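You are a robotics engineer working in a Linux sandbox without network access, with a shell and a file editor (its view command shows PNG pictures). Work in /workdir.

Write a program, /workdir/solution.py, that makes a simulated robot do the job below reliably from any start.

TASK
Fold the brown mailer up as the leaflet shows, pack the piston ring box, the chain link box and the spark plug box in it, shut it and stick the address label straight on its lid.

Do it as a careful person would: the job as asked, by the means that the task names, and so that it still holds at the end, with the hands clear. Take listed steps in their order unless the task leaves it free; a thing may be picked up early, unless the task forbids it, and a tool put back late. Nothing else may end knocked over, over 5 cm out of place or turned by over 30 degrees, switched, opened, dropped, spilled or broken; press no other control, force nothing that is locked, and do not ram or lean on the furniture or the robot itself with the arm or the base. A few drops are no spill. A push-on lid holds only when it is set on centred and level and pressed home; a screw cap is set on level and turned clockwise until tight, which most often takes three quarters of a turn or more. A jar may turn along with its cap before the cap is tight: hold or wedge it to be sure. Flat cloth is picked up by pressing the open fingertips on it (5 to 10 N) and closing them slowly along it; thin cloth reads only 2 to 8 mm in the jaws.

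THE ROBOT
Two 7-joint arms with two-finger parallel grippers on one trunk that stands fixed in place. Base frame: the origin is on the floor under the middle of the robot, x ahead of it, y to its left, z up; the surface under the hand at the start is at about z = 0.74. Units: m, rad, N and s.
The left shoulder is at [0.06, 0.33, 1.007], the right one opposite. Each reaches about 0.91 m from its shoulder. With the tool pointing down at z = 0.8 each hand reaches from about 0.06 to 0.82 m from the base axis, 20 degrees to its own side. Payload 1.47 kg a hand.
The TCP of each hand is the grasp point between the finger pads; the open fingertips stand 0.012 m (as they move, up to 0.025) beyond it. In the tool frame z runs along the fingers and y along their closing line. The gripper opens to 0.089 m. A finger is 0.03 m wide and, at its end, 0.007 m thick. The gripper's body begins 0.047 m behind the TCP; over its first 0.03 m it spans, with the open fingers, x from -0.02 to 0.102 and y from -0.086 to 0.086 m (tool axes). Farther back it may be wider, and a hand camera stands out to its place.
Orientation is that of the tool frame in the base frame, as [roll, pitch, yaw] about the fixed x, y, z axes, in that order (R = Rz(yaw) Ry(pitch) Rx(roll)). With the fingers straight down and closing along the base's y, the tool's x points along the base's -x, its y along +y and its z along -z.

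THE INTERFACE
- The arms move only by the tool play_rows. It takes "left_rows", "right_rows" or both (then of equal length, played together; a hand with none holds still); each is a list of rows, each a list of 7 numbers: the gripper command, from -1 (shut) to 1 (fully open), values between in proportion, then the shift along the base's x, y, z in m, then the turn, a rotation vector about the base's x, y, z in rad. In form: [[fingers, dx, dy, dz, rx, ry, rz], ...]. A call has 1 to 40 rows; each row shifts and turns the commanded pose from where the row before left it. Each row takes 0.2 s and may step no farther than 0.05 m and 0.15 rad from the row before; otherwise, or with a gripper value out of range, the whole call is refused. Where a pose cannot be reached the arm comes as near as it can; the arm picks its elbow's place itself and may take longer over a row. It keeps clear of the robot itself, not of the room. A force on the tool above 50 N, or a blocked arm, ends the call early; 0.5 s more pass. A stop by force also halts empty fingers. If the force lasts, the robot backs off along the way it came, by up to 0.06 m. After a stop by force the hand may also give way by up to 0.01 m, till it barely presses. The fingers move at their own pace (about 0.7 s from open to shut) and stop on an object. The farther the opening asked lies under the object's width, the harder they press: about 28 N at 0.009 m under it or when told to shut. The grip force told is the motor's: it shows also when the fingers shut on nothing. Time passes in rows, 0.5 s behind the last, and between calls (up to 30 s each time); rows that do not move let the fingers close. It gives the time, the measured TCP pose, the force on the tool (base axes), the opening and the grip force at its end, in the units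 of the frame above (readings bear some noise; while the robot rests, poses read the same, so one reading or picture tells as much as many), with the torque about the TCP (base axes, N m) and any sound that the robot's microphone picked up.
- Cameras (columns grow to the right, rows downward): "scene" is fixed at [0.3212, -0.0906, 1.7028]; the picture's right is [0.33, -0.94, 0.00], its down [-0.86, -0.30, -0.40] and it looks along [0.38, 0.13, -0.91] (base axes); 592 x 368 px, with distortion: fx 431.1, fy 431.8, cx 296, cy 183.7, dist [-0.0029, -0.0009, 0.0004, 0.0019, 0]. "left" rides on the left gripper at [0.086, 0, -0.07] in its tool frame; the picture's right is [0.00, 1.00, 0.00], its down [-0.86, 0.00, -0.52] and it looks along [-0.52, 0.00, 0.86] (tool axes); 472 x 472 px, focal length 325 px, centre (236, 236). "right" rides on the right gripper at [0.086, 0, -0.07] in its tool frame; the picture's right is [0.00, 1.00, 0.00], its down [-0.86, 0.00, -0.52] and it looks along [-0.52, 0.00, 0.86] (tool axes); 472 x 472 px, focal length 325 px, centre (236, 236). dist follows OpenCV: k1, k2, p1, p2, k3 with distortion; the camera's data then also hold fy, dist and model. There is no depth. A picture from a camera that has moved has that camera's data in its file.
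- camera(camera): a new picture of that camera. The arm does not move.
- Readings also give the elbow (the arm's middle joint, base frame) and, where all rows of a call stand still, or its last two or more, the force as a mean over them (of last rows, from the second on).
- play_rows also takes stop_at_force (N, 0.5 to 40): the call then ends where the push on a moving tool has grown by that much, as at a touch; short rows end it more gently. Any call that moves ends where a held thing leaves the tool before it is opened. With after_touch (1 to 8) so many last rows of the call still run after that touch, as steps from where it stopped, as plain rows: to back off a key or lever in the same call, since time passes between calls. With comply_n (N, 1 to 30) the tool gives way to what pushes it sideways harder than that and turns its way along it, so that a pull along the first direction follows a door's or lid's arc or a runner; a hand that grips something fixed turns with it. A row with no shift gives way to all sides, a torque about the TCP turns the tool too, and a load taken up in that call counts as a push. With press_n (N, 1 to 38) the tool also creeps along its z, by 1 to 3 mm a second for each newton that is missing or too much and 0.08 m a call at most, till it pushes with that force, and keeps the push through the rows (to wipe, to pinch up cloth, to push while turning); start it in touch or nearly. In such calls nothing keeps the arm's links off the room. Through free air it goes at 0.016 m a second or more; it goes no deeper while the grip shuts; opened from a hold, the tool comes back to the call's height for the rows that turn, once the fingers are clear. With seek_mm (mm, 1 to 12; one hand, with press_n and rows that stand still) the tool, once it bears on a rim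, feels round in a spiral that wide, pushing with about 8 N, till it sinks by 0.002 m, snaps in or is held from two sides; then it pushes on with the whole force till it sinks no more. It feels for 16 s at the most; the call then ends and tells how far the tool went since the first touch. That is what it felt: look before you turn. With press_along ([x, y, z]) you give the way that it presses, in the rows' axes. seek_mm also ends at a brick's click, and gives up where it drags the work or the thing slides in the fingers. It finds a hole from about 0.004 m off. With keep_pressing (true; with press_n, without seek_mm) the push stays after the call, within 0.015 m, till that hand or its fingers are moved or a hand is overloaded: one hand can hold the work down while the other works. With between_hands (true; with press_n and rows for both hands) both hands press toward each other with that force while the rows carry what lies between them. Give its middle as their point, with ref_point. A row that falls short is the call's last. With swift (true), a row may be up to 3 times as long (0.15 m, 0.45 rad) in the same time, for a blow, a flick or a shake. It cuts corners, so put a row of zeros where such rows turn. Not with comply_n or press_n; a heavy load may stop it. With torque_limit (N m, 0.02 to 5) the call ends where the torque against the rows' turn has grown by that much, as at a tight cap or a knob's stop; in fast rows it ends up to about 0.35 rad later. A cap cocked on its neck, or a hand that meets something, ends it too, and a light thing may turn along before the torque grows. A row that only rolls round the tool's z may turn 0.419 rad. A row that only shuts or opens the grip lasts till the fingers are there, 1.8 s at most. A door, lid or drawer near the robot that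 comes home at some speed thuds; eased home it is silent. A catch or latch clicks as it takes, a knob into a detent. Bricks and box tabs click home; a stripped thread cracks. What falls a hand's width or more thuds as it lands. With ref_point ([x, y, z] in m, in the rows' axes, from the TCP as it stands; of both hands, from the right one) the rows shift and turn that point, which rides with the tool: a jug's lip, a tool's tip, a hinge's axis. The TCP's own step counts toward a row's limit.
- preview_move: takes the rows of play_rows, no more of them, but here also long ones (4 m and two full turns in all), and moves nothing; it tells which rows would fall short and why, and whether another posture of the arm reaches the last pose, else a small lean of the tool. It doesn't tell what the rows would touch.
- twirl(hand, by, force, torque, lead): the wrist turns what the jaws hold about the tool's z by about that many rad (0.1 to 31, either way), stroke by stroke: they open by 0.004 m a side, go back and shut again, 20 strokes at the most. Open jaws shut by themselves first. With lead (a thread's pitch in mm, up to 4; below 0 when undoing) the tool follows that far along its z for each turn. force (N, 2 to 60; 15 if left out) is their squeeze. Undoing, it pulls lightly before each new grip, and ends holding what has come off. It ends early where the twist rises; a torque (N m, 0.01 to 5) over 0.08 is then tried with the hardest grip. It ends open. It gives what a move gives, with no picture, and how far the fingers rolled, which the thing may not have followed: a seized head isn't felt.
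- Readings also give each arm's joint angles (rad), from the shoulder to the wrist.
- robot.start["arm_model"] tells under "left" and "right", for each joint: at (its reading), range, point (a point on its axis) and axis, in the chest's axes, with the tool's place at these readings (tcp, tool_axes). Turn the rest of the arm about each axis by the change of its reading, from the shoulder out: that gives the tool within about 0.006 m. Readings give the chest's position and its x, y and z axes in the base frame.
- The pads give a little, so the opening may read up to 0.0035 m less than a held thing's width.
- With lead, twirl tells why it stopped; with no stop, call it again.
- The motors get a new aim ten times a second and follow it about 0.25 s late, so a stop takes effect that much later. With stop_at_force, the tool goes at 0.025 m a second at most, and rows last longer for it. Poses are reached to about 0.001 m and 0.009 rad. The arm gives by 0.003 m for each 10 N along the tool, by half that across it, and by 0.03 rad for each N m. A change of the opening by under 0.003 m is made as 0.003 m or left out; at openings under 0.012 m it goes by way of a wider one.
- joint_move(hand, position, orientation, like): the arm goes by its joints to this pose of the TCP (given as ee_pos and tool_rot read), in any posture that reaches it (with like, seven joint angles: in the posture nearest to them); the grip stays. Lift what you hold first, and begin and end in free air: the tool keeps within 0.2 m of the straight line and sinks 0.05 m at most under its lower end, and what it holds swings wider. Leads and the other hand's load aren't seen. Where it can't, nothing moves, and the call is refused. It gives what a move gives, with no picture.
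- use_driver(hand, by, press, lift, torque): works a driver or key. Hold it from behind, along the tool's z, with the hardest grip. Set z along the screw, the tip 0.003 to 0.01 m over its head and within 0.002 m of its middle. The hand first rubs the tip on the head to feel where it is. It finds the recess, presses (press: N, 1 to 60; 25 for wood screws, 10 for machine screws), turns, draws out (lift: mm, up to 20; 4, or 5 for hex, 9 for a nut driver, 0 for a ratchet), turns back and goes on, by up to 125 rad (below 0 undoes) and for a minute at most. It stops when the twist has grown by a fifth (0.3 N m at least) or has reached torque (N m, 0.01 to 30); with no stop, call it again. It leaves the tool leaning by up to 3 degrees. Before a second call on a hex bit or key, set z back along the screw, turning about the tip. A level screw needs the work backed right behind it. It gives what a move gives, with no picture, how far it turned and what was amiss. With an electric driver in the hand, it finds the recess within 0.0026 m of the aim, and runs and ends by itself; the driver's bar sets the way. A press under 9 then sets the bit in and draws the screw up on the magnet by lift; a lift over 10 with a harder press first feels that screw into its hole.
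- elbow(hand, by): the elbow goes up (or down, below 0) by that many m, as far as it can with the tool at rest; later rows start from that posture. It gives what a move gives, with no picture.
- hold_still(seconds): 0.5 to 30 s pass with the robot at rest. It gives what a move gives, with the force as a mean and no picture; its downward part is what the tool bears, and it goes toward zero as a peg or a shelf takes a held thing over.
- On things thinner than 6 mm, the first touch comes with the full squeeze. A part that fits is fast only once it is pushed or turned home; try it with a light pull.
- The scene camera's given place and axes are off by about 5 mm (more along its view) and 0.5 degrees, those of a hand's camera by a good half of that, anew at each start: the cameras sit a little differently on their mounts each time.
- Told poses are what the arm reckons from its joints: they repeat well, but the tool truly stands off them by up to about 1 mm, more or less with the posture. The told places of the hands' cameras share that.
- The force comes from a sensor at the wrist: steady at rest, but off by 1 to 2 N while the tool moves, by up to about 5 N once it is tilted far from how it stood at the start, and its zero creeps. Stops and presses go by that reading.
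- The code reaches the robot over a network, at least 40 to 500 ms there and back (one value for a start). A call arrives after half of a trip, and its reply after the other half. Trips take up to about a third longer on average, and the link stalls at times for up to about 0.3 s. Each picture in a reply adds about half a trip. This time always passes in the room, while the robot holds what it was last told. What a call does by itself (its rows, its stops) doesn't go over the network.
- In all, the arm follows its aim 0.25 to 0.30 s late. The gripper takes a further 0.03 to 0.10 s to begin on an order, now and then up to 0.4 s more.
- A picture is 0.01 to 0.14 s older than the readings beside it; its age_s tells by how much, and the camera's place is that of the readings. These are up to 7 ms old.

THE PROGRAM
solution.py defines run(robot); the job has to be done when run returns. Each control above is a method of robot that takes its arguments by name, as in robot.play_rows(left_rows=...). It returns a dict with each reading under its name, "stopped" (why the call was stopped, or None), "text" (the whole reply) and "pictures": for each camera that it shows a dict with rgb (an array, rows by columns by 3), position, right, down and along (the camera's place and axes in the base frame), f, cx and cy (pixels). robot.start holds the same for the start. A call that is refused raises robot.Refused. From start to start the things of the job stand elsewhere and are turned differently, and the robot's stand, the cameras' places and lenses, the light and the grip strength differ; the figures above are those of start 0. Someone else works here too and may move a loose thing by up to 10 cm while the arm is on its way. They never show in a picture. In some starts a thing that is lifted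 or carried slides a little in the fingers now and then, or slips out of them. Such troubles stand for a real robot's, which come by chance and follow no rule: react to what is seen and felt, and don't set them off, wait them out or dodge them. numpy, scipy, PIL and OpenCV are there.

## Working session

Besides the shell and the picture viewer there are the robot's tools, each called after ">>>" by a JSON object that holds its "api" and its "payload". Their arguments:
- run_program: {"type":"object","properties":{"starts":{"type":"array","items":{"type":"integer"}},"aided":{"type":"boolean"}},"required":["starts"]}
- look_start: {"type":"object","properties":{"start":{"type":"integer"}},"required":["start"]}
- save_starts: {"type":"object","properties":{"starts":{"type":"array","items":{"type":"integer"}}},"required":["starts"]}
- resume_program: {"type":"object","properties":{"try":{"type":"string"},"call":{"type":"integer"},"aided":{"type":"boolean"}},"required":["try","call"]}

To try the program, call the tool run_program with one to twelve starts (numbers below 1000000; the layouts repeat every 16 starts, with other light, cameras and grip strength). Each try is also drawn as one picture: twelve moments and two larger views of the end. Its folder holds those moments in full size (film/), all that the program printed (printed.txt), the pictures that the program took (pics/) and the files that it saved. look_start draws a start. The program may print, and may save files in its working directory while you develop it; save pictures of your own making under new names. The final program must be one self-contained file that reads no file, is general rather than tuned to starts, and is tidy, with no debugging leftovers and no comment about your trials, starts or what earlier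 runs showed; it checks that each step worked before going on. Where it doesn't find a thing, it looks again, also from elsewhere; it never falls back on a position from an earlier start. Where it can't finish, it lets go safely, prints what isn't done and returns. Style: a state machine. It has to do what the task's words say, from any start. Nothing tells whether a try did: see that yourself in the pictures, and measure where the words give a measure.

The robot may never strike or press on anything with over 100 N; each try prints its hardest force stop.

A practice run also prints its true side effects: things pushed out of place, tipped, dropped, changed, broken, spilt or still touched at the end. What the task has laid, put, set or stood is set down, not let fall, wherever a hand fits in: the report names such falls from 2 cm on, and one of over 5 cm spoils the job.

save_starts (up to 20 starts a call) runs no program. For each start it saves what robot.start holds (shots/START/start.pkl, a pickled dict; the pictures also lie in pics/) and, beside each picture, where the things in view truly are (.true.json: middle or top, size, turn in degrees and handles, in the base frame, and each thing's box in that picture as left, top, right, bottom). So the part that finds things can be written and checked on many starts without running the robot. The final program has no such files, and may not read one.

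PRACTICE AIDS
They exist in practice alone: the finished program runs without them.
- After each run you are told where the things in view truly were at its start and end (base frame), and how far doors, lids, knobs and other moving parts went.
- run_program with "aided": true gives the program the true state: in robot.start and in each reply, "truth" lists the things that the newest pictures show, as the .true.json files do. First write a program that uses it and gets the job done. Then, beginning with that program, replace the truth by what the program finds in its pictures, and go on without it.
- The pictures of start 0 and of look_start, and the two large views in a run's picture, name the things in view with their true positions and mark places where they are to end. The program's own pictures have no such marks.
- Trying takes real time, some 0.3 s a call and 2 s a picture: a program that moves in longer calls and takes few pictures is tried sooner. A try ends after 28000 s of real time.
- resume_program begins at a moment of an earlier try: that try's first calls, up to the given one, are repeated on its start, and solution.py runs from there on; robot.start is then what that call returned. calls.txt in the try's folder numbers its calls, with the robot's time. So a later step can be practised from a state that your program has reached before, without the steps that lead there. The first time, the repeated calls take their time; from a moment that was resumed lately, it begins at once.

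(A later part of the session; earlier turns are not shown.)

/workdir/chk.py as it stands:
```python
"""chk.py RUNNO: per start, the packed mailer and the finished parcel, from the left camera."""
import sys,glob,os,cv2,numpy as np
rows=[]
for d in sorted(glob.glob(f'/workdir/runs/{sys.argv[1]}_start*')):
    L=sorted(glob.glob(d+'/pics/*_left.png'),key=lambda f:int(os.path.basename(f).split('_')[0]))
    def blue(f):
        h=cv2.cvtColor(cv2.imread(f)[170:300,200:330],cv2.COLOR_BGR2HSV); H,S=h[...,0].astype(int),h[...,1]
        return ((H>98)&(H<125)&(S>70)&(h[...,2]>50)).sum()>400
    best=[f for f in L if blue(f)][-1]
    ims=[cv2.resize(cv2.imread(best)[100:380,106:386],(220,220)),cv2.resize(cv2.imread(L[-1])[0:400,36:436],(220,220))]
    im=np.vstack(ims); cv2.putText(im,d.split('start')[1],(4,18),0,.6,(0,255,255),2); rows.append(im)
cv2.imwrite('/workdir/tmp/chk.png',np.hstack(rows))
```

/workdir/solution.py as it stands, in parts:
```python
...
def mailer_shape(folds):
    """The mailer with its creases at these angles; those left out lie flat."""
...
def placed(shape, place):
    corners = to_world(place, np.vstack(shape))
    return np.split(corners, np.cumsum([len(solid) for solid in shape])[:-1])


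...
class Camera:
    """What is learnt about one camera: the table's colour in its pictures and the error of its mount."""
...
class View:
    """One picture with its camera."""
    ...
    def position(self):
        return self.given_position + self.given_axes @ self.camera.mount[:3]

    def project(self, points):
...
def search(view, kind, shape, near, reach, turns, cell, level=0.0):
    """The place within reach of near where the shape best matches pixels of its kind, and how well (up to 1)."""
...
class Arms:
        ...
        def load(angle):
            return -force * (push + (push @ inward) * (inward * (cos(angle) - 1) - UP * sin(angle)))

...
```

View /workdir/tmp/chk.png

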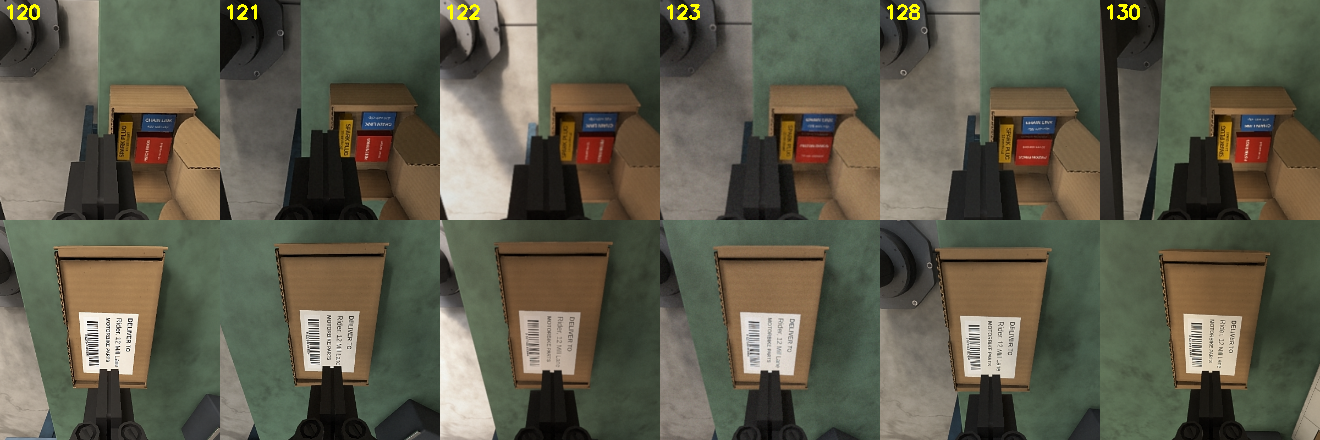

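>>> {"api": "run_program", "payload": {"starts": [131,133,134,140,141,143]}}

```text
start 131: the program ran to its end; ended at 1491 s after 709 calls; force stops 0; side effects: none; picture: runs/116_start131/film.png
truly, at the start (base frame, m): brown mailer middle [0.561, -0.011, 0.741], turned 15.0 degrees; piston ring box middle [0.674, 0.319, 0.748], turned 99.0 degrees; brown mailer inside top [0.56, -0.007, 0.743], turned 15.0 degrees; chain link box middle [0.487, 0.364, 0.748], turned 101.0 degrees; spark plug box middle [0.594, 0.395, 0.75], turned 179.0 degrees; address label middle [0.636, -0.201, 0.815], turned -124.0 degrees; brown mailer left outer wall middle [0.442, -0.042, 0.741], turned to -0.0 degrees (shut 90.0, open 0.0); brown mailer left wall top middle [0.409, -0.051, 0.741], turned to -0.0 degrees (shut 90.0, open 0.0); brown mailer left front ear middle [0.474, -0.12, 0.741], turned to -0.0 degrees (shut 90.0, open 0.0); brown mailer left inner wall middle [0.375, -0.059, 0.741], turned to 0.0 degrees (shut 90.0, open 0.0); brown mailer left back ear middle [0.432, 0.042, 0.741], turned to 0.0 degrees (shut 90.0, open 0.0); brown mailer tuck flap middle [0.498, 0.231, 0.741], turned to -0.0 degrees (shut 90.0, open 0.0); brown mailer front wall middle [0.582, -0.093, 0.741], turned to 0.0 degrees (shut 90.0, open 0.0); brown mailer back wall middle [0.539, 0.072, 0.741], turned to -0.0 degrees (shut 90.0, open 0.0); brown mailer lid middle [0.518, 0.153, 0.741], turned to -0.0 degrees (shut 90.0, open 0.0); brown mailer left lid wing middle [0.419, 0.127, 0.741], turned to 0.0 degrees (shut 90.0, open 0.0)
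truly, at the end (base frame, m): brown mailer middle [0.526, 0.009, 0.741], turned -90.0 degrees; address label middle [0.524, -0.01, 0.804], turned -90.0 degrees; brown mailer right wall top middle [0.527, -0.078, 0.805], turned to 80.3 degrees (shut 90.0, open 0.0); brown mailer left wall top middle [0.526, 0.097, 0.805], turned to 81.6 degrees (shut 90.0, open 0.0); brown mailer right lid wing middle [0.528, -0.068, 0.779], turned to 95.9 degrees (shut 90.0, open 0.0); brown mailer left lid wing middle [0.527, 0.087, 0.779], turned to 94.6 degrees (shut 90.0, open 0.0); brown mailer right outer wall middle [0.527, -0.082, 0.773], turned to 89.6 degrees (shut 90.0, open 0.0); brown mailer left outer wall middle [0.526, 0.1, 0.773], turned to 89.6 degrees (shut 90.0, open 0.0); brown mailer right inner wall middle [0.527, -0.075, 0.775], turned to 99.0 degrees (shut 90.0, open 0.0); brown mailer left inner wall middle [0.526, 0.093, 0.775], turned to 97.7 degrees (shut 90.0, open 0.0); brown mailer lid middle [0.527, 0.009, 0.802], turned to 91.5 degrees (shut 90.0, open 0.0); label feeder middle [0.673, -0.227, 0.777], turned -123.0 degrees; brown mailer back wall middle [0.58, 0.01, 0.773], turned to 91.0 degrees (shut 90.0, open 0.0); brown mailer front wall middle [0.472, 0.009, 0.773], turned to 89.3 degrees (shut 90.0, open 0.0); brown mailer tuck flap middle [0.475, 0.009, 0.772], turned to 88.1 degrees (shut 90.0, open 0.0); new cylinder barrel middle [0.44, 0.528, 0.778], turned -90.0 degrees
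truly, parts that move: brown mailer left outer wall turns from 90 (shut) to 0 (open) degrees: -0 at the start, -0 to 90.5 on the way, 89.6 at the end; brown mailer left wall top turns from 90 (shut) to 0 (open) degrees: -0 at the start, -0.2 to 84.8 on the way, 81.6 at the end; brown mailer left front ear turns from 90 (shut) to 0 (open) degrees: -0 at the start, -27.9 to 155.3 on the way, 89.5 at the end; brown mailer left inner wall turns from 90 (shut) to 0 (open) degrees: 0 at the start, 0 to 154.6 on the way, 97.7 at the end; brown mailer left back ear turns from 90 (shut) to 0 (open) degrees: 0 at the start, -60 to 150.5 on the way, 89.5 at the end; brown mailer tuck flap turns from 90 (shut) to 0 (open) degrees: -0 at the start, -0.3 to 106.4 on the way, 88.1 at the end; brown mailer front wall turns from 90 (shut) to 0 (open) degrees: 0 at the start, -1.2 to 147.1 on the way, 89.3 at the end; brown mailer back wall turns from 90 (shut) to 0 (open) degrees: -0 at the start, -0.1 to 155.6 on the way, 91 at the end

start 133: the program ran to its end; ended at 1394 s after 662 calls; force stops 0; side effects: none; picture: runs/116_start133/film.png
truly, at the start (base frame, m): brown mailer middle [0.454, -0.033, 0.741], turned -110.0 degrees; piston ring box middle [0.74, 0.177, 0.748], turned -54.0 degrees; brown mailer inside top [0.458, -0.034, 0.743], turned -110.0 degrees; chain link box middle [0.598, 0.235, 0.748], turned -109.0 degrees; spark plug box middle [0.447, 0.219, 0.75], turned -153.0 degrees; address label middle [0.577, -0.332, 0.815], turned -113.0 degrees; new cylinder barrel middle [0.44, 0.428, 0.778], turned -90.0 degrees; brown mailer right wall top middle [0.401, -0.181, 0.741], turned to 0.0 degrees (shut 90.0, open 0.0);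 brown mailer right outer wall middle [0.413, -0.148, 0.741], turned to -0.0 degrees (shut 90.0, open 0.0); brown mailer right inner wall middle [0.39, -0.213, 0.741], turned to 0.0 degrees (shut 90.0, open 0.0); brown mailer left inner wall middle [0.519, 0.147, 0.741], turned to 0.0 degrees (shut 90.0, open 0.0); brown mailer right back ear middle [0.496, -0.166, 0.741], turned to 0.0 degrees (shut 90.0, open 0.0); brown mailer left wall top middle [0.507, 0.115, 0.741], turned to 0.0 degrees (shut 90.0, open 0.0); brown mailer right front ear middle [0.338, -0.109, 0.741], turned to -0.0 degrees (shut 90.0, open 0.0); new cylinder head middle [0.567, 0.428, 0.766], turned -90.0 degrees; brown mailer left front ear middle [0.413, 0.1, 0.741], turned to -0.0 degrees (shut 90.0, open 0.0)
truly, at the end (base frame, m): brown mailer middle [0.525, 0.032, 0.741], turned -90.0 degrees; address label middle [0.523, 0.011, 0.804], turned -92.0 degrees; brown mailer right wall top middle [0.525, -0.056, 0.805], turned to 78.9 degrees (shut 90.0, open 0.0); brown mailer left wall top middle [0.525, 0.119, 0.805], turned to 79.0 degrees (shut 90.0, open 0.0); brown mailer right lid wing middle [0.526, -0.046, 0.779], turned to 95.5 degrees (shut 90.0, open 0.0); brown mailer left lid wing middle [0.526, 0.109, 0.779], turned to 94.4 degrees (shut 90.0, open 0.0); brown mailer right outer wall middle [0.525, -0.059, 0.773], turned to 89.7 degrees (shut 90.0, open 0.0); brown mailer left outer wall middle [0.525, 0.123, 0.773], turned to 89.7 degrees (shut 90.0, open 0.0); brown mailer right inner wall middle [0.525, -0.052, 0.775], turned to 100.3 degrees (shut 90.0, open 0.0); brown mailer left inner wall middle [0.525, 0.116, 0.775], turned to 100.2 degrees (shut 90.0, open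 0.0); brown mailer lid middle [0.525, 0.032, 0.802], turned to 91.5 degrees (shut 90.0, open 0.0); brown mailer back wall middle [0.578, 0.032, 0.773], turned to 91.0 degrees (shut 90.0, open 0.0); brown mailer front wall middle [0.471, 0.032, 0.773], turned to 89.3 degrees (shut 90.0, open 0.0); brown mailer tuck flap middle [0.474, 0.032, 0.772], turned to 88.1 degrees (shut 90.0, open 0.0); label feeder middle [0.62, -0.351, 0.777], turned -113.0 degrees; new cylinder barrel middle [0.44, 0.428, 0.778], turned -90.0 degrees
truly, parts that move: brown mailer right wall top turns from 90 (shut) to 0 (open) degrees: 0 at the start, -0.9 to 82.9 on the way, 78.9 at the end; brown mailer right outer wall turns from 90 (shut) to 0 (open) degrees: -0 at the start, -0.1 to 90.5 on the way, 89.7 at the end; brown mailer right inner wall turns from 90 (shut) to 0 (open) degrees: 0 at the start, 0 to 154.6 on the way, 100.3 at the end; brown mailer left inner wall turns from 90 (shut) to 0 (open) degrees: 0 at the start, 0 to 154.5 on the way, 100.2 at the end; brown mailer right back ear turns from 90 (shut) to 0 (open) degrees: 0 at the start, -60.5 to 151.7 on the way, 89.5 at the end; brown mailer left wall top turns from 90 (shut) to 0 (open) degrees: 0 at the start, -0.1 to 84.1 on the way, 79 at the end; brown mailer right front ear turns from 90 (shut) to 0 (open) degrees: -0 at the start, -27.9 to 151.4 on the way, 89.5 at the end; brown mailer left front ear turns from 90 (shut) to 0 (open) degrees: -0 at the start, -27.9 to 151.9 on the way, 89.5 at the end

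start 134: the program ran to its end; ended at 1680 s after 828 calls; force stops 0; side effects: none; picture: runs/116_start134/film.png
truly, at the start (base frame, m): brown mailer middle [0.583, -0.064, 0.741], turned -56.0 degrees; piston ring box middle [0.78, 0.231, 0.748], turned 53.0 degrees; brown mailer inside top [0.586, -0.062, 0.743], turned -56.0 degrees; chain link box middle [0.65, 0.247, 0.748], turned 176.0 degrees; spark plug box middle [0.55, 0.238, 0.75], turned -31.0 degrees; address label middle [0.746, -0.373, 0.815], turned -63.0 degrees; brown mailer front wall middle [0.512, -0.111, 0.741], turned to 0.0 degrees (shut 90.0, open 0.0); brown mailer left front ear middle [0.451, -0.018, 0.741], turned to -0.0 degrees (shut 90.0, open 0.0); brown mailer right front ear middle [0.575, -0.203, 0.741], turned to -0.0 degrees (shut 90.0, open 0.0); brown mailer left outer wall middle [0.515, 0.038, 0.741], turned to -0.0 degrees (shut 90.0, open 0.0); brown mailer right outer wall middle [0.651, -0.165, 0.741], turned to -0.0 degrees (shut 90.0, open 0.0); brown mailer left wall top middle [0.495, 0.067, 0.741], turned to 0.0 degrees (shut 90.0, open 0.0); brown mailer right wall top middle [0.671, -0.194, 0.741], turned to 0.0 degrees (shut 90.0, open 0.0); brown mailer left inner wall middle [0.476, 0.095, 0.741], turned to 0.0 degrees (shut 90.0, open 0.0); brown mailer back wall middle [0.654, -0.016, 0.741], turned to -0.0 degrees (shut 90.0, open 0.0); brown mailer right inner wall middle [0.69, -0.223, 0.741], turned to 0.0 degrees (shut 90.0, open 0.0)
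truly, at the end (base frame, m): brown mailer middle [0.509, -0.006, 0.741], turned -90.0 degrees; address label middle [0.505, -0.026, 0.804], turned -90.0 degrees; brown mailer right wall top middle [0.509, -0.094, 0.805], turned to 76.6 degrees (shut 90.0, open 0.0); brown mailer left wall top middle [0.508, 0.081, 0.805], turned to 80.0 degrees (shut 90.0, open 0.0); brown mailer left lid wing middle [0.509, 0.072, 0.779], turned to 94.0 degrees (shut 90.0, open 0.0); brown mailer right lid wing middle [0.51, -0.084, 0.779], turned to 94.9 degrees (shut 90.0, open 0.0); brown mailer left outer wall middle [0.508, 0.085, 0.773], turned to 89.6 degrees (shut 90.0, open 0.0); brown mailer right outer wall middle [0.509, -0.097, 0.773], turned to 89.7 degrees (shut 90.0, open 0.0); brown mailer right inner wall middle [0.509, -0.09, 0.775], turned to 102.5 degrees (shut 90.0, open 0.0); brown mailer left inner wall middle [0.508, 0.078, 0.775], turned to 99.3 degrees (shut 90.0, open 0.0); brown mailer lid middle [0.509, -0.006, 0.802], turned to 91.5 degrees (shut 90.0, open 0.0); brown mailer back wall middle [0.562, -0.006, 0.773], turned to 91.0 degrees (shut 90.0, open 0.0); brown mailer front wall middle [0.454, -0.007, 0.773], turned to 89.4 degrees (shut 90.0, open 0.0); brown mailer tuck flap middle [0.457, -0.007, 0.772], turned to 88.1 degrees (shut 90.0, open 0.0); new cylinder barrel middle [0.54, 0.428, 0.778], turned -90.0 degrees; new cylinder head middle [0.667, 0.428, 0.766], turned -90.0 degrees
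truly, parts that move: brown mailer front wall turns from 90 (shut) to 0 (open) degrees: 0 at the start, -4.8 to 147.4 on the way, 89.4 at the end; brown mailer left front ear turns from 90 (shut) to 0 (open) degrees: -0 at the start, -29 to 153.3 on the way, 89.5 at the end; brown mailer right front ear turns from 90 (shut) to 0 (open) degrees: -0 at the start, -29 to 153.7 on the way, 89.5 at the end; brown mailer left outer wall turns from 90 (shut) to 0 (open) degrees: -0 at the start, -0 to 90.5 on the way, 89.6 at the end; brown mailer right outer wall turns from 90 (shut) to 0 (open) degrees: -0 at the start, -0.1 to 90.5 on the way, 89.7 at the end; brown mailer left wall top turns from 90 (shut) to 0 (open) degrees: 0 at the start, -0.1 to 82.8 on the way, 80 at the end; brown mailer right wall top turns from 90 (shut) to 0 (open) degrees: 0 at the start, -0.9 to 82.1 on the way, 76.6 at the end; brown mailer left inner wall turns from 90 (shut) to 0 (open) degrees: 0 at the start, -0.1 to 154.6 on the way, 99.3 at the end
front_wall: the front wall has slipped off the fingertip
front_wall: the front wall has slipped off the fingertip
front_wall: the front wall has slipped off the fingertip
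front_wall: the front wall has slipped off the fingertip

start 140: the program ran to its end; ended at 1501 s after 673 calls; force stops 0; side effects: none; picture: runs/116_start140/film.png
truly, at the start (base frame, m): brown mailer middle [0.585, 0.001, 0.741], turned -29.0 degrees; piston ring box middle [0.644, 0.332, 0.748], turned -124.0 degrees; brown mailer inside top [0.587, 0.005, 0.743], turned -29.0 degrees; chain link box middle [0.774, 0.306, 0.748], turned 135.0 degrees; spark plug box middle [0.475, 0.273, 0.75], turned -101.0 degrees; address label middle [0.699, -0.336, 0.815], turned -56.0 degrees; brown mailer left front ear middle [0.447, -0.019, 0.741], turned to -0.0 degrees (shut 90.0, open 0.0); brown mailer front wall middle [0.544, -0.074, 0.741], turned to 0.0 degrees (shut 90.0, open 0.0); brown mailer left outer wall middle [0.478, 0.06, 0.741], turned to -0.0 degrees (shut 90.0, open 0.0); brown mailer right front ear middle [0.642, -0.126, 0.741], turned to -0.0 degrees (shut 90.0, open 0.0); brown mailer left wall top middle [0.447, 0.077, 0.741], turned to -0.0 degrees (shut 90.0, open 0.0); brown mailer left inner wall middle [0.417, 0.093, 0.741], turned to 0.0 degrees (shut 90.0, open 0.0); brown mailer right outer wall middle [0.693, -0.058, 0.741], turned to -0.0 degrees (shut 90.0, open 0.0); brown mailer left back ear middle [0.528, 0.128, 0.741], turned to 0.0 degrees (shut 90.0, open 0.0); brown mailer left lid wing middle [0.577, 0.199, 0.741], turned to 0.0 degrees (shut 90.0, open 0.0); brown mailer back wall middle [0.627, 0.076, 0.741], turned to -0.0 degrees (shut 90.0, open 0.0)
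truly, at the end (base frame, m): brown mailer middle [0.527, -0.008, 0.741], turned -90.0 degrees; address label middle [0.523, -0.028, 0.804], turned -91.0 degrees; brown mailer right wall top middle [0.527, -0.095, 0.805], turned to 78.9 degrees (shut 90.0, open 0.0); brown mailer left wall top middle [0.526, 0.08, 0.805], turned to 79.3 degrees (shut 90.0, open 0.0); brown mailer right lid wing middle [0.528, -0.085, 0.779], turned to 95.9 degrees (shut 90.0, open 0.0); brown mailer left lid wing middle [0.528, 0.07, 0.779], turned to 94.8 degrees (shut 90.0, open 0.0); brown mailer right outer wall middle [0.527, -0.099, 0.773], turned to 89.7 degrees (shut 90.0, open 0.0); brown mailer left outer wall middle [0.526, 0.083, 0.773], turned to 89.7 degrees (shut 90.0, open 0.0); brown mailer right inner wall middle [0.527, -0.092, 0.775], turned to 100.3 degrees (shut 90.0, open 0.0); brown mailer left inner wall middle [0.526, 0.076, 0.775], turned to 100.0 degrees (shut 90.0, open 0.0); brown mailer lid middle [0.527, -0.008, 0.802], turned to 91.5 degrees (shut 90.0, open 0.0); brown mailer back wall middle [0.58, -0.007, 0.773], turned to 91.0 degrees (shut 90.0, open 0.0); brown mailer front wall middle [0.472, -0.008, 0.773], turned to 89.4 degrees (shut 90.0, open 0.0); brown mailer tuck flap middle [0.475, -0.008, 0.772], turned to 88.1 degrees (shut 90.0, open 0.0); label feeder middle [0.739, -0.309, 0.777], turned -56.0 degrees; new cylinder barrel middle [0.49, 0.478, 0.778], turned -90.0 degrees
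truly, parts that move: brown mailer left front ear turns from 90 (shut) to 0 (open) degrees: -0 at the start, -30.3 to 152.8 on the way, 89.5 at the end; brown mailer front wall turns from 90 (shut) to 0 (open) degrees: 0 at the start, -3.2 to 147.6 on the way, 89.4 at the end; brown mailer left outer wall turns from 90 (shut) to 0 (open) degrees: -0 at the start, -0.1 to 90.5 on the way, 89.7 at the end; brown mailer right front ear turns from 90 (shut) to 0 (open) degrees: -0 at the start, -30.3 to 151.9 on the way, 89.5 at the end; brown mailer left wall top turns from 90 (shut) to 0 (open) degrees: -0 at the start, -0.5 to 82.6 on the way, 79.3 at the end; brown mailer left inner wall turns from 90 (shut) to 0 (open) degrees: 0 at the start, 0 to 154.6 on the way, 100 at the end; brown mailer right outer wall turns from 90 (shut) to 0 (open) degrees: -0 at the start, -0.1 to 90.5 on the way, 89.7 at the end; brown mailer left back ear turns from 90 (shut) to 0 (open) degrees: 0 at the start, -60.8 to 153.7 on the way, 89.5 at the end

start 141: the program ran to its end; ended at 1464 s after 649 calls; force stops 0; side effects: none; picture: runs/116_start141/film.png
truly, at the start (base frame, m): brown mailer middle [0.459, -0.053, 0.741], turned -94.0 degrees; piston ring box middle [0.447, 0.264, 0.748], turned -10.0 degrees; brown mailer inside top [0.463, -0.053, 0.743], turned -94.0 degrees; chain link box middle [0.726, 0.177, 0.748], turned 61.0 degrees; spark plug box middle [0.581, 0.235, 0.75], turned -64.0 degrees; address label middle [0.638, -0.281, 0.815], turned -114.0 degrees; brown mailer right outer wall middle [0.45, -0.175, 0.741], turned to -0.0 degrees (shut 90.0, open 0.0); brown mailer right wall top middle [0.447, -0.21, 0.741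], turned to 0.0 degrees (shut 90.0, open 0.0); brown mailer right front ear middle [0.367, -0.158, 0.741], turned to -0.0 degrees (shut 90.0, open 0.0); brown mailer right inner wall middle [0.445, -0.244, 0.741], turned to 0.0 degrees (shut 90.0, open 0.0); brown mailer left inner wall middle [0.473, 0.138, 0.741], turned to 0.0 degrees (shut 90.0, open 0.0); brown mailer right back ear middle [0.535, -0.17, 0.741], turned to 0.0 degrees (shut 90.0, open 0.0); brown mailer left wall top middle [0.47, 0.104, 0.741], turned to 0.0 degrees (shut 90.0, open 0.0); brown mailer left front ear middle [0.383, 0.064, 0.741], turned to -0.0 degrees (shut 90.0, open 0.0); brown mailer left outer wall middle [0.468, 0.069, 0.741], turned to -0.0 degrees (shut 90.0, open 0.0); brown mailer front wall middle [0.374, -0.047, 0.741], turned to 0.0 degrees (shut 90.0, open 0.0)
truly, at the end (base frame, m): brown mailer middle [0.524, -0.006, 0.741], turned -90.0 degrees; address label middle [0.521, -0.025, 0.804], turned -91.0 degrees; brown mailer left wall top middle [0.524, 0.082, 0.805], turned to 78.8 degrees (shut 90.0, open 0.0); brown mailer right wall top middle [0.525, -0.093, 0.805], turned to 77.0 degrees (shut 90.0, open 0.0); brown mailer left lid wing middle [0.525, 0.072, 0.779], turned to 93.4 degrees (shut 90.0, open 0.0); brown mailer right lid wing middle [0.526, -0.083, 0.779], turned to 96.5 degrees (shut 90.0, open 0.0); brown mailer left outer wall middle [0.524, 0.085, 0.773], turned to 89.7 degrees (shut 90.0, open 0.0); brown mailer right outer wall middle [0.525, -0.097, 0.773], turned to 89.7 degrees (shut 90.0, open 0.0); brown mailer left inner wall middle [0.524, 0.078, 0.775], turned to 100.4 degrees (shut 90.0, open 0.0); brown mailer right inner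 wall middle [0.525, -0.09, 0.775], turned to 102.2 degrees (shut 90.0, open 0.0); brown mailer lid middle [0.525, -0.006, 0.802], turned to 91.5 degrees (shut 90.0, open 0.0); brown mailer back wall middle [0.578, -0.006, 0.773], turned to 91.0 degrees (shut 90.0, open 0.0); brown mailer front wall middle [0.47, -0.006, 0.773], turned to 89.4 degrees (shut 90.0, open 0.0); brown mailer tuck flap middle [0.473, -0.006, 0.772], turned to 88.1 degrees (shut 90.0, open 0.0); label feeder middle [0.682, -0.301, 0.777], turned -114.0 degrees; new cylinder barrel middle [0.44, 0.428, 0.778], turned -90.0 degrees
truly, parts that move: brown mailer right outer wall turns from 90 (shut) to 0 (open) degrees: -0 at the start, -0.1 to 90.5 on the way, 89.7 at the end; brown mailer right wall top turns from 90 (shut) to 0 (open) degrees: 0 at the start, 0 to 81.3 on the way, 77 at the end; brown mailer right front ear turns from 90 (shut) to 0 (open) degrees: -0 at the start, -32.7 to 150.6 on the way, 89.5 at the end; brown mailer right inner wall turns from 90 (shut) to 0 (open) degrees: 0 at the start, 0 to 154.5 on the way, 102.2 at the end; brown mailer left inner wall turns from 90 (shut) to 0 (open) degrees: 0 at the start, 0 to 154.6 on the way, 100.4 at the end; brown mailer right back ear turns from 90 (shut) to 0 (open) degrees: 0 at the start, -61.4 to 151.1 on the way, 89.5 at the end; brown mailer left wall top turns from 90 (shut) to 0 (open) degrees: 0 at the start, -0.1 to 81.3 on the way, 78.8 at the end; brown mailer left front ear turns from 90 (shut) to 0 (open) degrees: -0 at the start, -32.7 to 150.9 on the way, 89.5 at the end

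start 143: the program ran to its end; ended at 868 s after 281 calls; force stops 0; side effects: none; picture: runs/116_start143/film.png
truly, at the start (base frame, m): brown mailer middle [0.562, 0.033, 0.741], turned -107.0 degrees; piston ring box middle [0.671, 0.363, 0.748], turned 52.0 degrees; brown mailer inside top [0.565, 0.032, 0.743], turned -107.0 degrees; chain link box middle [0.773, 0.255, 0.748], turned -103.0 degrees; spark plug box middle [0.773, 0.358, 0.75], turned 93.0 degrees; address label middle [0.693, -0.323, 0.815], turned -97.0 degrees; brown mailer right inner wall middle [0.505, -0.15, 0.741], turned to 0.0 degrees (shut 90.0, open 0.0); brown mailer right wall top middle [0.515, -0.117, 0.741], turned to 0.0 degrees (shut 90.0, open 0.0); brown mailer right front ear middle [0.449, -0.049, 0.741], turned to -0.0 degrees (shut 90.0, open 0.0); brown mailer right outer wall middle [0.526, -0.084, 0.741], turned to -0.0 degrees (shut 90.0, open 0.0); new cylinder barrel middle [0.54, 0.478, 0.778], turned -90.0 degrees; brown mailer right back ear middle [0.609, -0.098, 0.741], turned to 0.0 degrees (shut 90.0, open 0.0); brown mailer front wall middle [0.48, 0.058, 0.741], turned to 0.0 degrees (shut 90.0, open 0.0); brown mailer back wall middle [0.644, 0.008, 0.741], turned to -0.0 degrees (shut 90.0, open 0.0); brown mailer left front ear middle [0.514, 0.164, 0.741], turned to -0.0 degrees (shut 90.0, open 0.0); brown mailer right lid wing middle [0.694, -0.115, 0.741], turned to 0.0 degrees (shut 90.0, open 0.0)
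truly, at the end (base frame, m): brown mailer middle [0.566, 0.034, 0.741], turned -107.0 degrees; piston ring box middle [0.671, 0.363, 0.748], turned 52.0 degrees; brown mailer inside top [0.57, 0.032, 0.743], turned -107.0 degrees; chain link box middle [0.773, 0.255, 0.748], turned -103.0 degrees; spark plug box middle [0.773, 0.358, 0.75], turned 93.0 degrees; address label middle [0.693, -0.323, 0.815], turned -97.0 degrees; new camshaft middle [0.53, 0.626, 0.768], turned -90.0 degrees; new cylinder barrel middle [0.54, 0.478, 0.778], turned -90.0 degrees; dowel block middle [0.53, 0.707, 0.749], turned -90.0 degrees
truly, parts that move: brown mailer right inner wall turns from 90 (shut) to 0 (open) degrees: 0 at the start, 0 to 0 on the way, -0 at the end; brown mailer right wall top turns from 90 (shut) to 0 (open) degrees: 0 at the start, 0 to 0 on the way, -0 at the end; brown mailer right front ear turns from 90 (shut) to 0 (open) degrees: -0 at the start, -0 to -0 on the way, 0 at the end; brown mailer right outer wall turns from 90 (shut) to 0 (open) degrees: -0 at the start, -0 to -0 on the way, 0 at the end; brown mailer right back ear turns from 90 (shut) to 0 (open) degrees: 0 at the start, 0 to 0 on the way, 0 at the end; brown mailer front wall turns from 90 (shut) to 0 (open) degrees: 0 at the start, 0 to 0 on the way, 0 at the end; brown mailer back wall turns from 90 (shut) to 0 (open) degrees: -0 at the start, -0 to -0 on the way, -0 at the end; brown mailer left front ear turns from 90 (shut) to 0 (open) degrees: -0 at the start, -0 to -0 on the way, 0 at the end
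survey: the mailer was moved while it was being measured
survey: the mailer was moved while it was being measured
survey: the mailer was moved while it was being measured
survey: the mailer was moved while it was being measured
survey: the mailer was moved while it was being measured
survey: the mailer was moved while it was being measured
survey: the mailer was moved while it was being measured
survey: the mailer was moved while it was being measured
survey: the mailer was moved while it was being measured
survey: the mailer was moved while it was being measured
Not done: folding the mailer, packing the piston ring box, packing the chain link box, packing the spark plug box, shutting the mailer, sticking the label on
```

```bash
cd /workdir && python3 chk.py 116 2>&1 | tail -1
cp final_v3.py solution.py; ls runs/116_start143/pics | head -24 | tr '\n' ' '; cat mont.py | head -20; ls *.py; cat runs/116_start143/pics/*002_scene.json | head -c 600
```

```text
IndexError: list index out of range
000_left.json 000_left.png 000_right.json 000_right.png 000_scene.json 000_scene.png 003_scene.json 003_scene.png 005_left.json 005_left.png 014_left.json 014_left.png 017_left.json 017_left.png 020_left.json 020_left.png 029_right.json 029_right.png 032_right.json 032_right.png 035_right.json 035_right.png 038_scene.json 038_scene.png import sys, cv2, numpy as np
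def mont(files,out,cols=3,scale=1.0,label=True):
    ims=[cv2.imread(f) for f in files]
    h=max(i.shape[0] for i in ims); w=max(i.shape[1] for i in ims)
    o=[]
    for f,i in zip(files,ims):
        c=np.zeros((h,w,3),np.uint8); c[:i.shape[0],:i.shape[1]]=i
        if scale!=1: c=cv2.resize(c,None,fx=scale,fy=scale,interpolation=cv2.INTER_CUBIC if scale>1 else cv2.INTER_AREA)
        if label: cv2.putText(c,f.split('/')[-1][:-4],(4,14),cv2.FONT_HERSHEY_SIMPLEX,0.5,(0,255,255),1)
        o.append(c)
    while len(o)%cols: o.append(np.zeros_like(o[0]))
    cv2.imwrite(out,np.vstack([np.hstack(o[i:i+cols]) for i in range(0,len(o),cols)]))
if __name__=='__main__':
    mont(sys.argv[4:],sys.argv[1],int(sys.argv[2]),float(sys.argv[3]))
big.py
chk.py
clr.py
e.py
ed.py
final_v1.py
final_v2.py
final_v3.py
geo.py
kin.py
lib.py
mont.py
solution.py
steps.pycat: 'runs/116_start143/pics/*002_scene.json': No such file or directory
```

View /workdir/runs/116_start143/pics/002_scene.png

```text
The path /workdir/runs/116_start143/pics/002_scene.png does not exist. Please provide a valid path.
```

```bash
cd /workdir && cat lib.py | head -40; cat > s143.py <<'E'
import json,cv2,numpy as np,sys,glob
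from solution import *
def pic(f):
    d=json.load(open(f[:-3]+'json')); d['rgb']=cv2.imread(f)[...,::-1]; return d
D='runs/116_start143/pics/'
print(json.load(open(D+'003_scene.json')))
cams={n:Camera() for n in('scene','left','right')}; flat=mailer_shape({}); out=[]
def V(n): return View(pic(D+n+'.png'),cams[n[4:]],0)
def draw(v,p):
    im=v.rgb.astype(np.uint8)[...,::-1].copy(); k=(np.array([(0,160,0),(128,128,128),(60,120,200),(0,0,255),(255,0,0),(0,255,255),(255,255,255),(0,0,0)],np.uint8))[v.kinds]
    for s in placed(flat,p): cv2.polylines(k,[cv2.convexHull(v.project(s).round().astype(np.int32))],True,(255,0,255),1)
    return cv2.resize(np.hstack([im,k]),None,fx=300/im.shape[0],fy=300/im.shape[0])
print('true',-33,562,-17)
v=V('003_scene'); p,s=search(v,'card',flat,np.array([0,560.]),500,np.arange(-180,180,5),6); print(p,s); out.append(draw(v,p))
v=V('005_left'); p,s=search(v,'card',flat,v.position[:2]*0+[-330,450],300,np.arange(-180,180,5),6); print('left',p,s)
for n in('014_left','017_left','020_left','029_right','032_right','035_right','038_scene'):
    v=V(n); print(n,search(v,'card',flat,p,60,p[2]+np.arange(-8,9,2),4))
cv2.imwrite('tmp/a.png',out[0])
E
python3 s143.py
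```

```text
import re
import numpy as np
from scipy.spatial.transform import Rotation as Rot
np.set_printoptions(precision=4,suppress=True,linewidth=200)
def unit(v): v=np.array(v,float); return v/np.linalg.norm(v)
def rotv(v): return Rot.from_rotvec(v).as_matrix()
def rz(deg): return rotv([0,0,np.radians(deg)])
def rx(deg): return rotv([np.radians(deg),0,0])
def ry(deg): return rotv([0,np.radians(deg),0])
TIP=24.5
DOWN=np.diag([1.,-1,-1])
def axes(q):
    """q = x,y,z (mm, tip), lean toward x, lean toward y (deg; where the wrist goes), camera azimuth (deg)"""
    return rotv(np.radians([-q[4],q[3],0]))@rz(q[5])@DOWN
def short(gap):
    """how far the fingertips stand behind the shut tip at this opening (mm)"""
    q=np.arccos((max(gap,1.6)/2-9.0)/55.0)
    return 55.0*np.sin(np.arccos(-8.2/55))-55.0*np.sin(q)
def grip_of(gap): return -1. if gap<=0 else min(1.,gap/44.45-1)
def hull(gap):
    g=gap/2; B=[((-15,15),(-g-13,g+13),(0,36)),((-15,15),(-g-21,g+21),(36,50)),((-15,15),(-g-33,g+33),(50,67)),((-20,20),(-50-.8*g,50+.8*g),(74,105)),((-40,40),(-50,50),(102,175)),((-55,-30),(-25,25),(110,165)),((62,108),(-23,23),(76,125)),((30,70),(-15,15),(105,135)),((-45,45),(-45,45),(175,300))]
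    B=np.array(B,float)*np.array([1,1,-1])[:,None]; B.sort(-1); P=[]
    for b in B:
        G=np.stack(np.meshgrid(*[np.linspace(a,c,int((c-a)/15)+2) for a,c in b],indexing='ij'),-1); m=np.ones(G.shape[:3],bool); m[1:-1,1:-1,1:-1]=False; P.append(G[m])
    return B,np.vstack(P)
def apart(q1,g1,q2,g2):
    B,_=hull(g1); _,P=hull(g2); L=(P@axes(q2).T+q2[:3]-q1[:3])@axes(q1)
    return np.linalg.norm(np.maximum(0,np.maximum(B[None,:,:,0]-L[:,None],L[:,None]-B[None,:,:,1])),axis=-1).min()
class Bot:
    joints=(); only=None; lax=False; resume=True; verbose=False
    def __init__(s,robot):
        s.robot=robot; s.r=robot.start; s.q={}; s.g={}
        s.truth={}; s.note(s.r); s.c=np.zeros(3); s.yaw=0.; s.M=np.eye(3)
        for h in('left','right'):
            s.sync(h); gap=s.r[h+'_finger_gap']; s.g[h]=-1 if gap<0.006 else min(1,gap/0.0445-1)
    def note(s,r):
        for t in r.get('truth') or []: s.truth[t['name'].replace('brown mailer ','')]=t
    def meas(s,h):
        p=np.array(s.r[h+'_ee_pos']); R=Rot.from_euler('xyz',s.r[h+'_tool_rot']).as_matrix()
        sg=1 if h=='left' else -1
{'position': [0.3804, 0.1513, 1.7625], 'right': [-0.2038, -0.979, 0.0], 'down': [-0.9396, 0.1956, -0.2809], 'along': [0.275, -0.0573, -0.9597], 'f': 406.2, 'cx': 296.0, 'cy': 183.7, 'fy': 406.8, 'dist': [-0.0029, -0.0009, 0.0004, 0.0019, 0], 'model': 'radial', 'age_s': 0.033}
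true -33 562 -17
[ 72. 338. 170.] 0.40440717339515686
left [-30. 570. -15.] 0.7071570754051208
014_left (array([-34., 566., -17.]), 0.7843469977378845)
017_left (array([-30., 566., -17.]), 0.8282688856124878)
020_left (array([-34., 558., -17.]), 0.8206487894058228)
029_right (array([-34., 562., -17.]), 0.7751833200454712)
032_right (array([-34., 566., -17.]), 0.8133599162101746)
035_right (array([-34., 562., -17.]), 0.8248657584190369)
038_scene (array([-78., 590.,  -7.]), 0.0077880509197711945)
```

View /workdir/tmp/a.png

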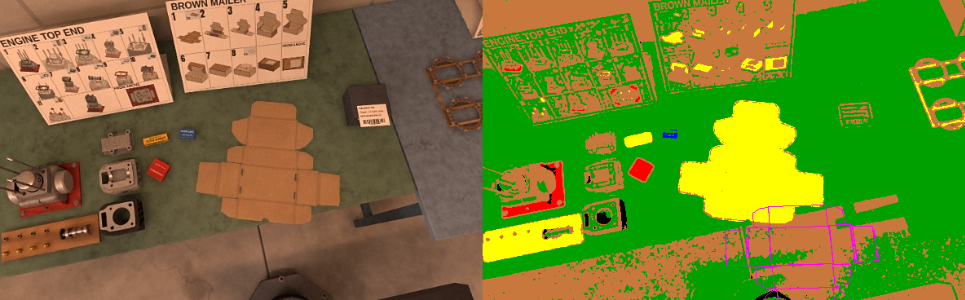

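```bash
cd /workdir; ls shots | tr '\n' ' '; ls shots/$(ls shots | head -1) shots/$(ls shots | head -1)/pics; ls runs | wc -l; ls runs | sed 's/.*start//' | sort -n | uniq | tr '\n' ' '
```

```text
0 1 10 11 12 13 14 15 2 3 4 5 6 7 8 9 shots/0:
pics
start.pkl

shots/0/pics:
000_left.json
000_left.png
000_left.true.json
000_right.json
000_right.png
000_right.true.json
000_scene.json
000_scene.png
000_scene.true.json
195
0 1 2 3 4 5 6 7 8 9 10 11 12 13 14 15 16 17 18 19 20 21 22 23 24 25 26 27 34 36 41 102 108 109 110 111 112 113 114 115 116 117 119 120 121 122 123 128 130 131 133 134 140 141 143 
```

>>> {"api": "save_starts", "payload": {"starts": [1000,1001,1002,1003,1004,1005,1006,1007,1008,1009,1010,1011,1012,1013,1014,1015,1016,1017,1018,143]}}

```text
shots/1000: start.pkl, pics/000_scene.true.json, pics/000_right.true.json, pics/000_left.true.json
shots/1001: start.pkl, pics/000_scene.true.json, pics/000_right.true.json, pics/000_left.true.json
shots/1002: start.pkl, pics/000_scene.true.json, pics/000_right.true.json, pics/000_left.true.json
shots/1003: start.pkl, pics/000_scene.true.json, pics/000_right.true.json, pics/000_left.true.json
shots/1004: start.pkl, pics/000_scene.true.json, pics/000_right.true.json, pics/000_left.true.json
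shots/1005: start.pkl, pics/000_scene.true.json, pics/000_right.true.json, pics/000_left.true.json
shots/1006: start.pkl, pics/000_scene.true.json, pics/000_right.true.json, pics/000_left.true.json
shots/1007: start.pkl, pics/000_scene.true.json, pics/000_right.true.json, pics/000_left.true.json
shots/1008: start.pkl, pics/000_scene.true.json, pics/000_right.true.json, pics/000_left.true.json
shots/1009: start.pkl, pics/000_scene.true.json, pics/000_right.true.json, pics/000_left.true.json
shots/1010: start.pkl, pics/000_scene.true.json, pics/000_right.true.json, pics/000_left.true.json
shots/1011: start.pkl, pics/000_scene.true.json, pics/000_right.true.json, pics/000_left.true.json
shots/1012: start.pkl, pics/000_scene.true.json, pics/000_right.true.json, pics/000_left.true.json
shots/1013: start.pkl, pics/000_scene.true.json, pics/000_right.true.json, pics/000_left.true.json
shots/1014: start.pkl, pics/000_scene.true.json, pics/000_right.true.json, pics/000_left.true.json
shots/1015: start.pkl, pics/000_scene.true.json, pics/000_right.true.json, pics/000_left.true.json
shots/1016: start.pkl, pics/000_scene.true.json, pics/000_right.true.json, pics/000_left.true.json
shots/1017: start.pkl, pics/000_scene.true.json, pics/000_right.true.json, pics/000_left.true.json
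shots/1018: start.pkl, pics/000_scene.true.json, pics/000_right.true.json, pics/000_left.true.json
shots/143: start.pkl, pics/000_scene.true.json, pics/000_right.true.json, pics/000_left.true.json
```

>>> {"api": "save_starts", "payload": {"starts": [1019,1020,1021,1022,1023,1024,1025,1026,1027,1028,1029,1030,1031,1032,1033,1034,1035,1036,1037,1038]}}

```text
shots/1019: start.pkl, pics/000_scene.true.json, pics/000_right.true.json, pics/000_left.true.json
shots/1020: start.pkl, pics/000_scene.true.json, pics/000_right.true.json, pics/000_left.true.json
shots/1021: start.pkl, pics/000_scene.true.json, pics/000_right.true.json, pics/000_left.true.json
shots/1022: start.pkl, pics/000_scene.true.json, pics/000_right.true.json, pics/000_left.true.json
shots/1023: start.pkl, pics/000_scene.true.json, pics/000_right.true.json, pics/000_left.true.json
shots/1024: start.pkl, pics/000_scene.true.json, pics/000_right.true.json, pics/000_left.true.json
shots/1025: start.pkl, pics/000_scene.true.json, pics/000_right.true.json, pics/000_left.true.json
shots/1026: start.pkl, pics/000_scene.true.json, pics/000_right.true.json, pics/000_left.true.json
shots/1027: start.pkl, pics/000_scene.true.json, pics/000_right.true.json, pics/000_left.true.json
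shots/1028: start.pkl, pics/000_scene.true.json, pics/000_right.true.json, pics/000_left.true.json
shots/1029: start.pkl, pics/000_scene.true.json, pics/000_right.true.json, pics/000_left.true.json
shots/1030: start.pkl, pics/000_scene.true.json, pics/000_right.true.json, pics/000_left.true.json
shots/1031: start.pkl, pics/000_scene.true.json, pics/000_right.true.json, pics/000_left.true.json
shots/1032: start.pkl, pics/000_scene.true.json, pics/000_right.true.json, pics/000_left.true.json
shots/1033: start.pkl, pics/000_scene.true.json, pics/000_right.true.json, pics/000_left.true.json
shots/1034: start.pkl, pics/000_scene.true.json, pics/000_right.true.json, pics/000_left.true.json
shots/1035: start.pkl, pics/000_scene.true.json, pics/000_right.true.json, pics/000_left.true.json
shots/1036: start.pkl, pics/000_scene.true.json, pics/000_right.true.json, pics/000_left.true.json
shots/1037: start.pkl, pics/000_scene.true.json, pics/000_right.true.json, pics/000_left.true.json
shots/1038: start.pkl, pics/000_scene.true.json, pics/000_right.true.json, pics/000_left.true.json
```

>>> {"api": "save_starts", "payload": {"starts": [1039,1040,1041,1042,1043,1044,1045,1046,1047,1048,1049,1050,1051,1052,1053,1054,1055,1056,1057,1058]}}

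```text
shots/1039: start.pkl, pics/000_scene.true.json, pics/000_right.true.json, pics/000_left.true.json
shots/1040: start.pkl, pics/000_scene.true.json, pics/000_right.true.json, pics/000_left.true.json
shots/1041: start.pkl, pics/000_scene.true.json, pics/000_right.true.json, pics/000_left.true.json
shots/1042: start.pkl, pics/000_scene.true.json, pics/000_right.true.json, pics/000_left.true.json
shots/1043: start.pkl, pics/000_scene.true.json, pics/000_right.true.json, pics/000_left.true.json
shots/1044: start.pkl, pics/000_scene.true.json, pics/000_right.true.json, pics/000_left.true.json
shots/1045: start.pkl, pics/000_scene.true.json, pics/000_right.true.json, pics/000_left.true.json
shots/1046: start.pkl, pics/000_scene.true.json, pics/000_right.true.json, pics/000_left.true.json
shots/1047: start.pkl, pics/000_scene.true.json, pics/000_right.true.json, pics/000_left.true.json
shots/1048: start.pkl, pics/000_scene.true.json, pics/000_right.true.json, pics/000_left.true.json
shots/1049: start.pkl, pics/000_scene.true.json, pics/000_right.true.json, pics/000_left.true.json
shots/1050: start.pkl, pics/000_scene.true.json, pics/000_right.true.json, pics/000_left.true.json
shots/1051: start.pkl, pics/000_scene.true.json, pics/000_right.true.json, pics/000_left.true.json
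shots/1052: start.pkl, pics/000_scene.true.json, pics/000_right.true.json, pics/000_left.true.json
shots/1053: start.pkl, pics/000_scene.true.json, pics/000_right.true.json, pics/000_left.true.json
shots/1054: start.pkl, pics/000_scene.true.json, pics/000_right.true.json, pics/000_left.true.json
shots/1055: start.pkl, pics/000_scene.true.json, pics/000_right.true.json, pics/000_left.true.json
shots/1056: start.pkl, pics/000_scene.true.json, pics/000_right.true.json, pics/000_left.true.json
shots/1057: start.pkl, pics/000_scene.true.json, pics/000_right.true.json, pics/000_left.true.json
shots/1058: start.pkl, pics/000_scene.true.json, pics/000_right.true.json, pics/000_left.true.json
```

>>> {"api": "save_starts", "payload": {"starts": [1059,1060,1061,1062,1063,1064,1065,1066,1067,1068,1069,1070,1071,1072,1073,1074,1075,1076,1077,1078]}}

```text
shots/1059: start.pkl, pics/000_scene.true.json, pics/000_right.true.json, pics/000_left.true.json
shots/1060: start.pkl, pics/000_scene.true.json, pics/000_right.true.json, pics/000_left.true.json
shots/1061: start.pkl, pics/000_scene.true.json, pics/000_right.true.json, pics/000_left.true.json
shots/1062: start.pkl, pics/000_scene.true.json, pics/000_right.true.json, pics/000_left.true.json
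shots/1063: start.pkl, pics/000_scene.true.json, pics/000_right.true.json, pics/000_left.true.json
shots/1064: start.pkl, pics/000_scene.true.json, pics/000_right.true.json, pics/000_left.true.json
shots/1065: start.pkl, pics/000_scene.true.json, pics/000_right.true.json, pics/000_left.true.json
shots/1066: start.pkl, pics/000_scene.true.json, pics/000_right.true.json, pics/000_left.true.json
shots/1067: start.pkl, pics/000_scene.true.json, pics/000_right.true.json, pics/000_left.true.json
shots/1068: start.pkl, pics/000_scene.true.json, pics/000_right.true.json, pics/000_left.true.json
shots/1069: start.pkl, pics/000_scene.true.json, pics/000_right.true.json, pics/000_left.true.json
shots/1070: start.pkl, pics/000_scene.true.json, pics/000_right.true.json, pics/000_left.true.json
shots/1071: start.pkl, pics/000_scene.true.json, pics/000_right.true.json, pics/000_left.true.json
shots/1072: start.pkl, pics/000_scene.true.json, pics/000_right.true.json, pics/000_left.true.json
shots/1073: start.pkl, pics/000_scene.true.json, pics/000_right.true.json, pics/000_left.true.json
shots/1074: start.pkl, pics/000_scene.true.json, pics/000_right.true.json, pics/000_left.true.json
shots/1075: start.pkl, pics/000_scene.true.json, pics/000_right.true.json, pics/000_left.true.json
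shots/1076: start.pkl, pics/000_scene.true.json, pics/000_right.true.json, pics/000_left.true.json
shots/1077: start.pkl, pics/000_scene.true.json, pics/000_right.true.json, pics/000_left.true.json
shots/1078: start.pkl, pics/000_scene.true.json, pics/000_right.true.json, pics/000_left.true.json
```

>>> {"api": "save_starts", "payload": {"starts": [1079,1080,1081,1082,1083,1084,1085,1086,1087,1088,1089,1090,1091,1092,1093,1094,1095,1096,1097,1098]}}

```text
shots/1079: start.pkl, pics/000_scene.true.json, pics/000_right.true.json, pics/000_left.true.json
shots/1080: start.pkl, pics/000_scene.true.json, pics/000_right.true.json, pics/000_left.true.json
shots/1081: start.pkl, pics/000_scene.true.json, pics/000_right.true.json, pics/000_left.true.json
shots/1082: start.pkl, pics/000_scene.true.json, pics/000_right.true.json, pics/000_left.true.json
shots/1083: start.pkl, pics/000_scene.true.json, pics/000_right.true.json, pics/000_left.true.json
shots/1084: start.pkl, pics/000_scene.true.json, pics/000_right.true.json, pics/000_left.true.json
shots/1085: start.pkl, pics/000_scene.true.json, pics/000_right.true.json, pics/000_left.true.json
shots/1086: start.pkl, pics/000_scene.true.json, pics/000_right.true.json, pics/000_left.true.json
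shots/1087: start.pkl, pics/000_scene.true.json, pics/000_right.true.json, pics/000_left.true.json
shots/1088: start.pkl, pics/000_scene.true.json, pics/000_right.true.json, pics/000_left.true.json
shots/1089: start.pkl, pics/000_scene.true.json, pics/000_right.true.json, pics/000_left.true.json
shots/1090: start.pkl, pics/000_scene.true.json, pics/000_right.true.json, pics/000_left.true.json
shots/1091: start.pkl, pics/000_scene.true.json, pics/000_right.true.json, pics/000_left.true.json
shots/1092: start.pkl, pics/000_scene.true.json, pics/000_right.true.json, pics/000_left.true.json
shots/1093: start.pkl, pics/000_scene.true.json, pics/000_right.true.json, pics/000_left.true.json
shots/1094: start.pkl, pics/000_scene.true.json, pics/000_right.true.json, pics/000_left.true.json
shots/1095: start.pkl, pics/000_scene.true.json, pics/000_right.true.json, pics/000_left.true.json
shots/1096: start.pkl, pics/000_scene.true.json, pics/000_right.true.json, pics/000_left.true.json
shots/1097: start.pkl, pics/000_scene.true.json, pics/000_right.true.json, pics/000_left.true.json
shots/1098: start.pkl, pics/000_scene.true.json, pics/000_right.true.json, pics/000_left.true.json
```

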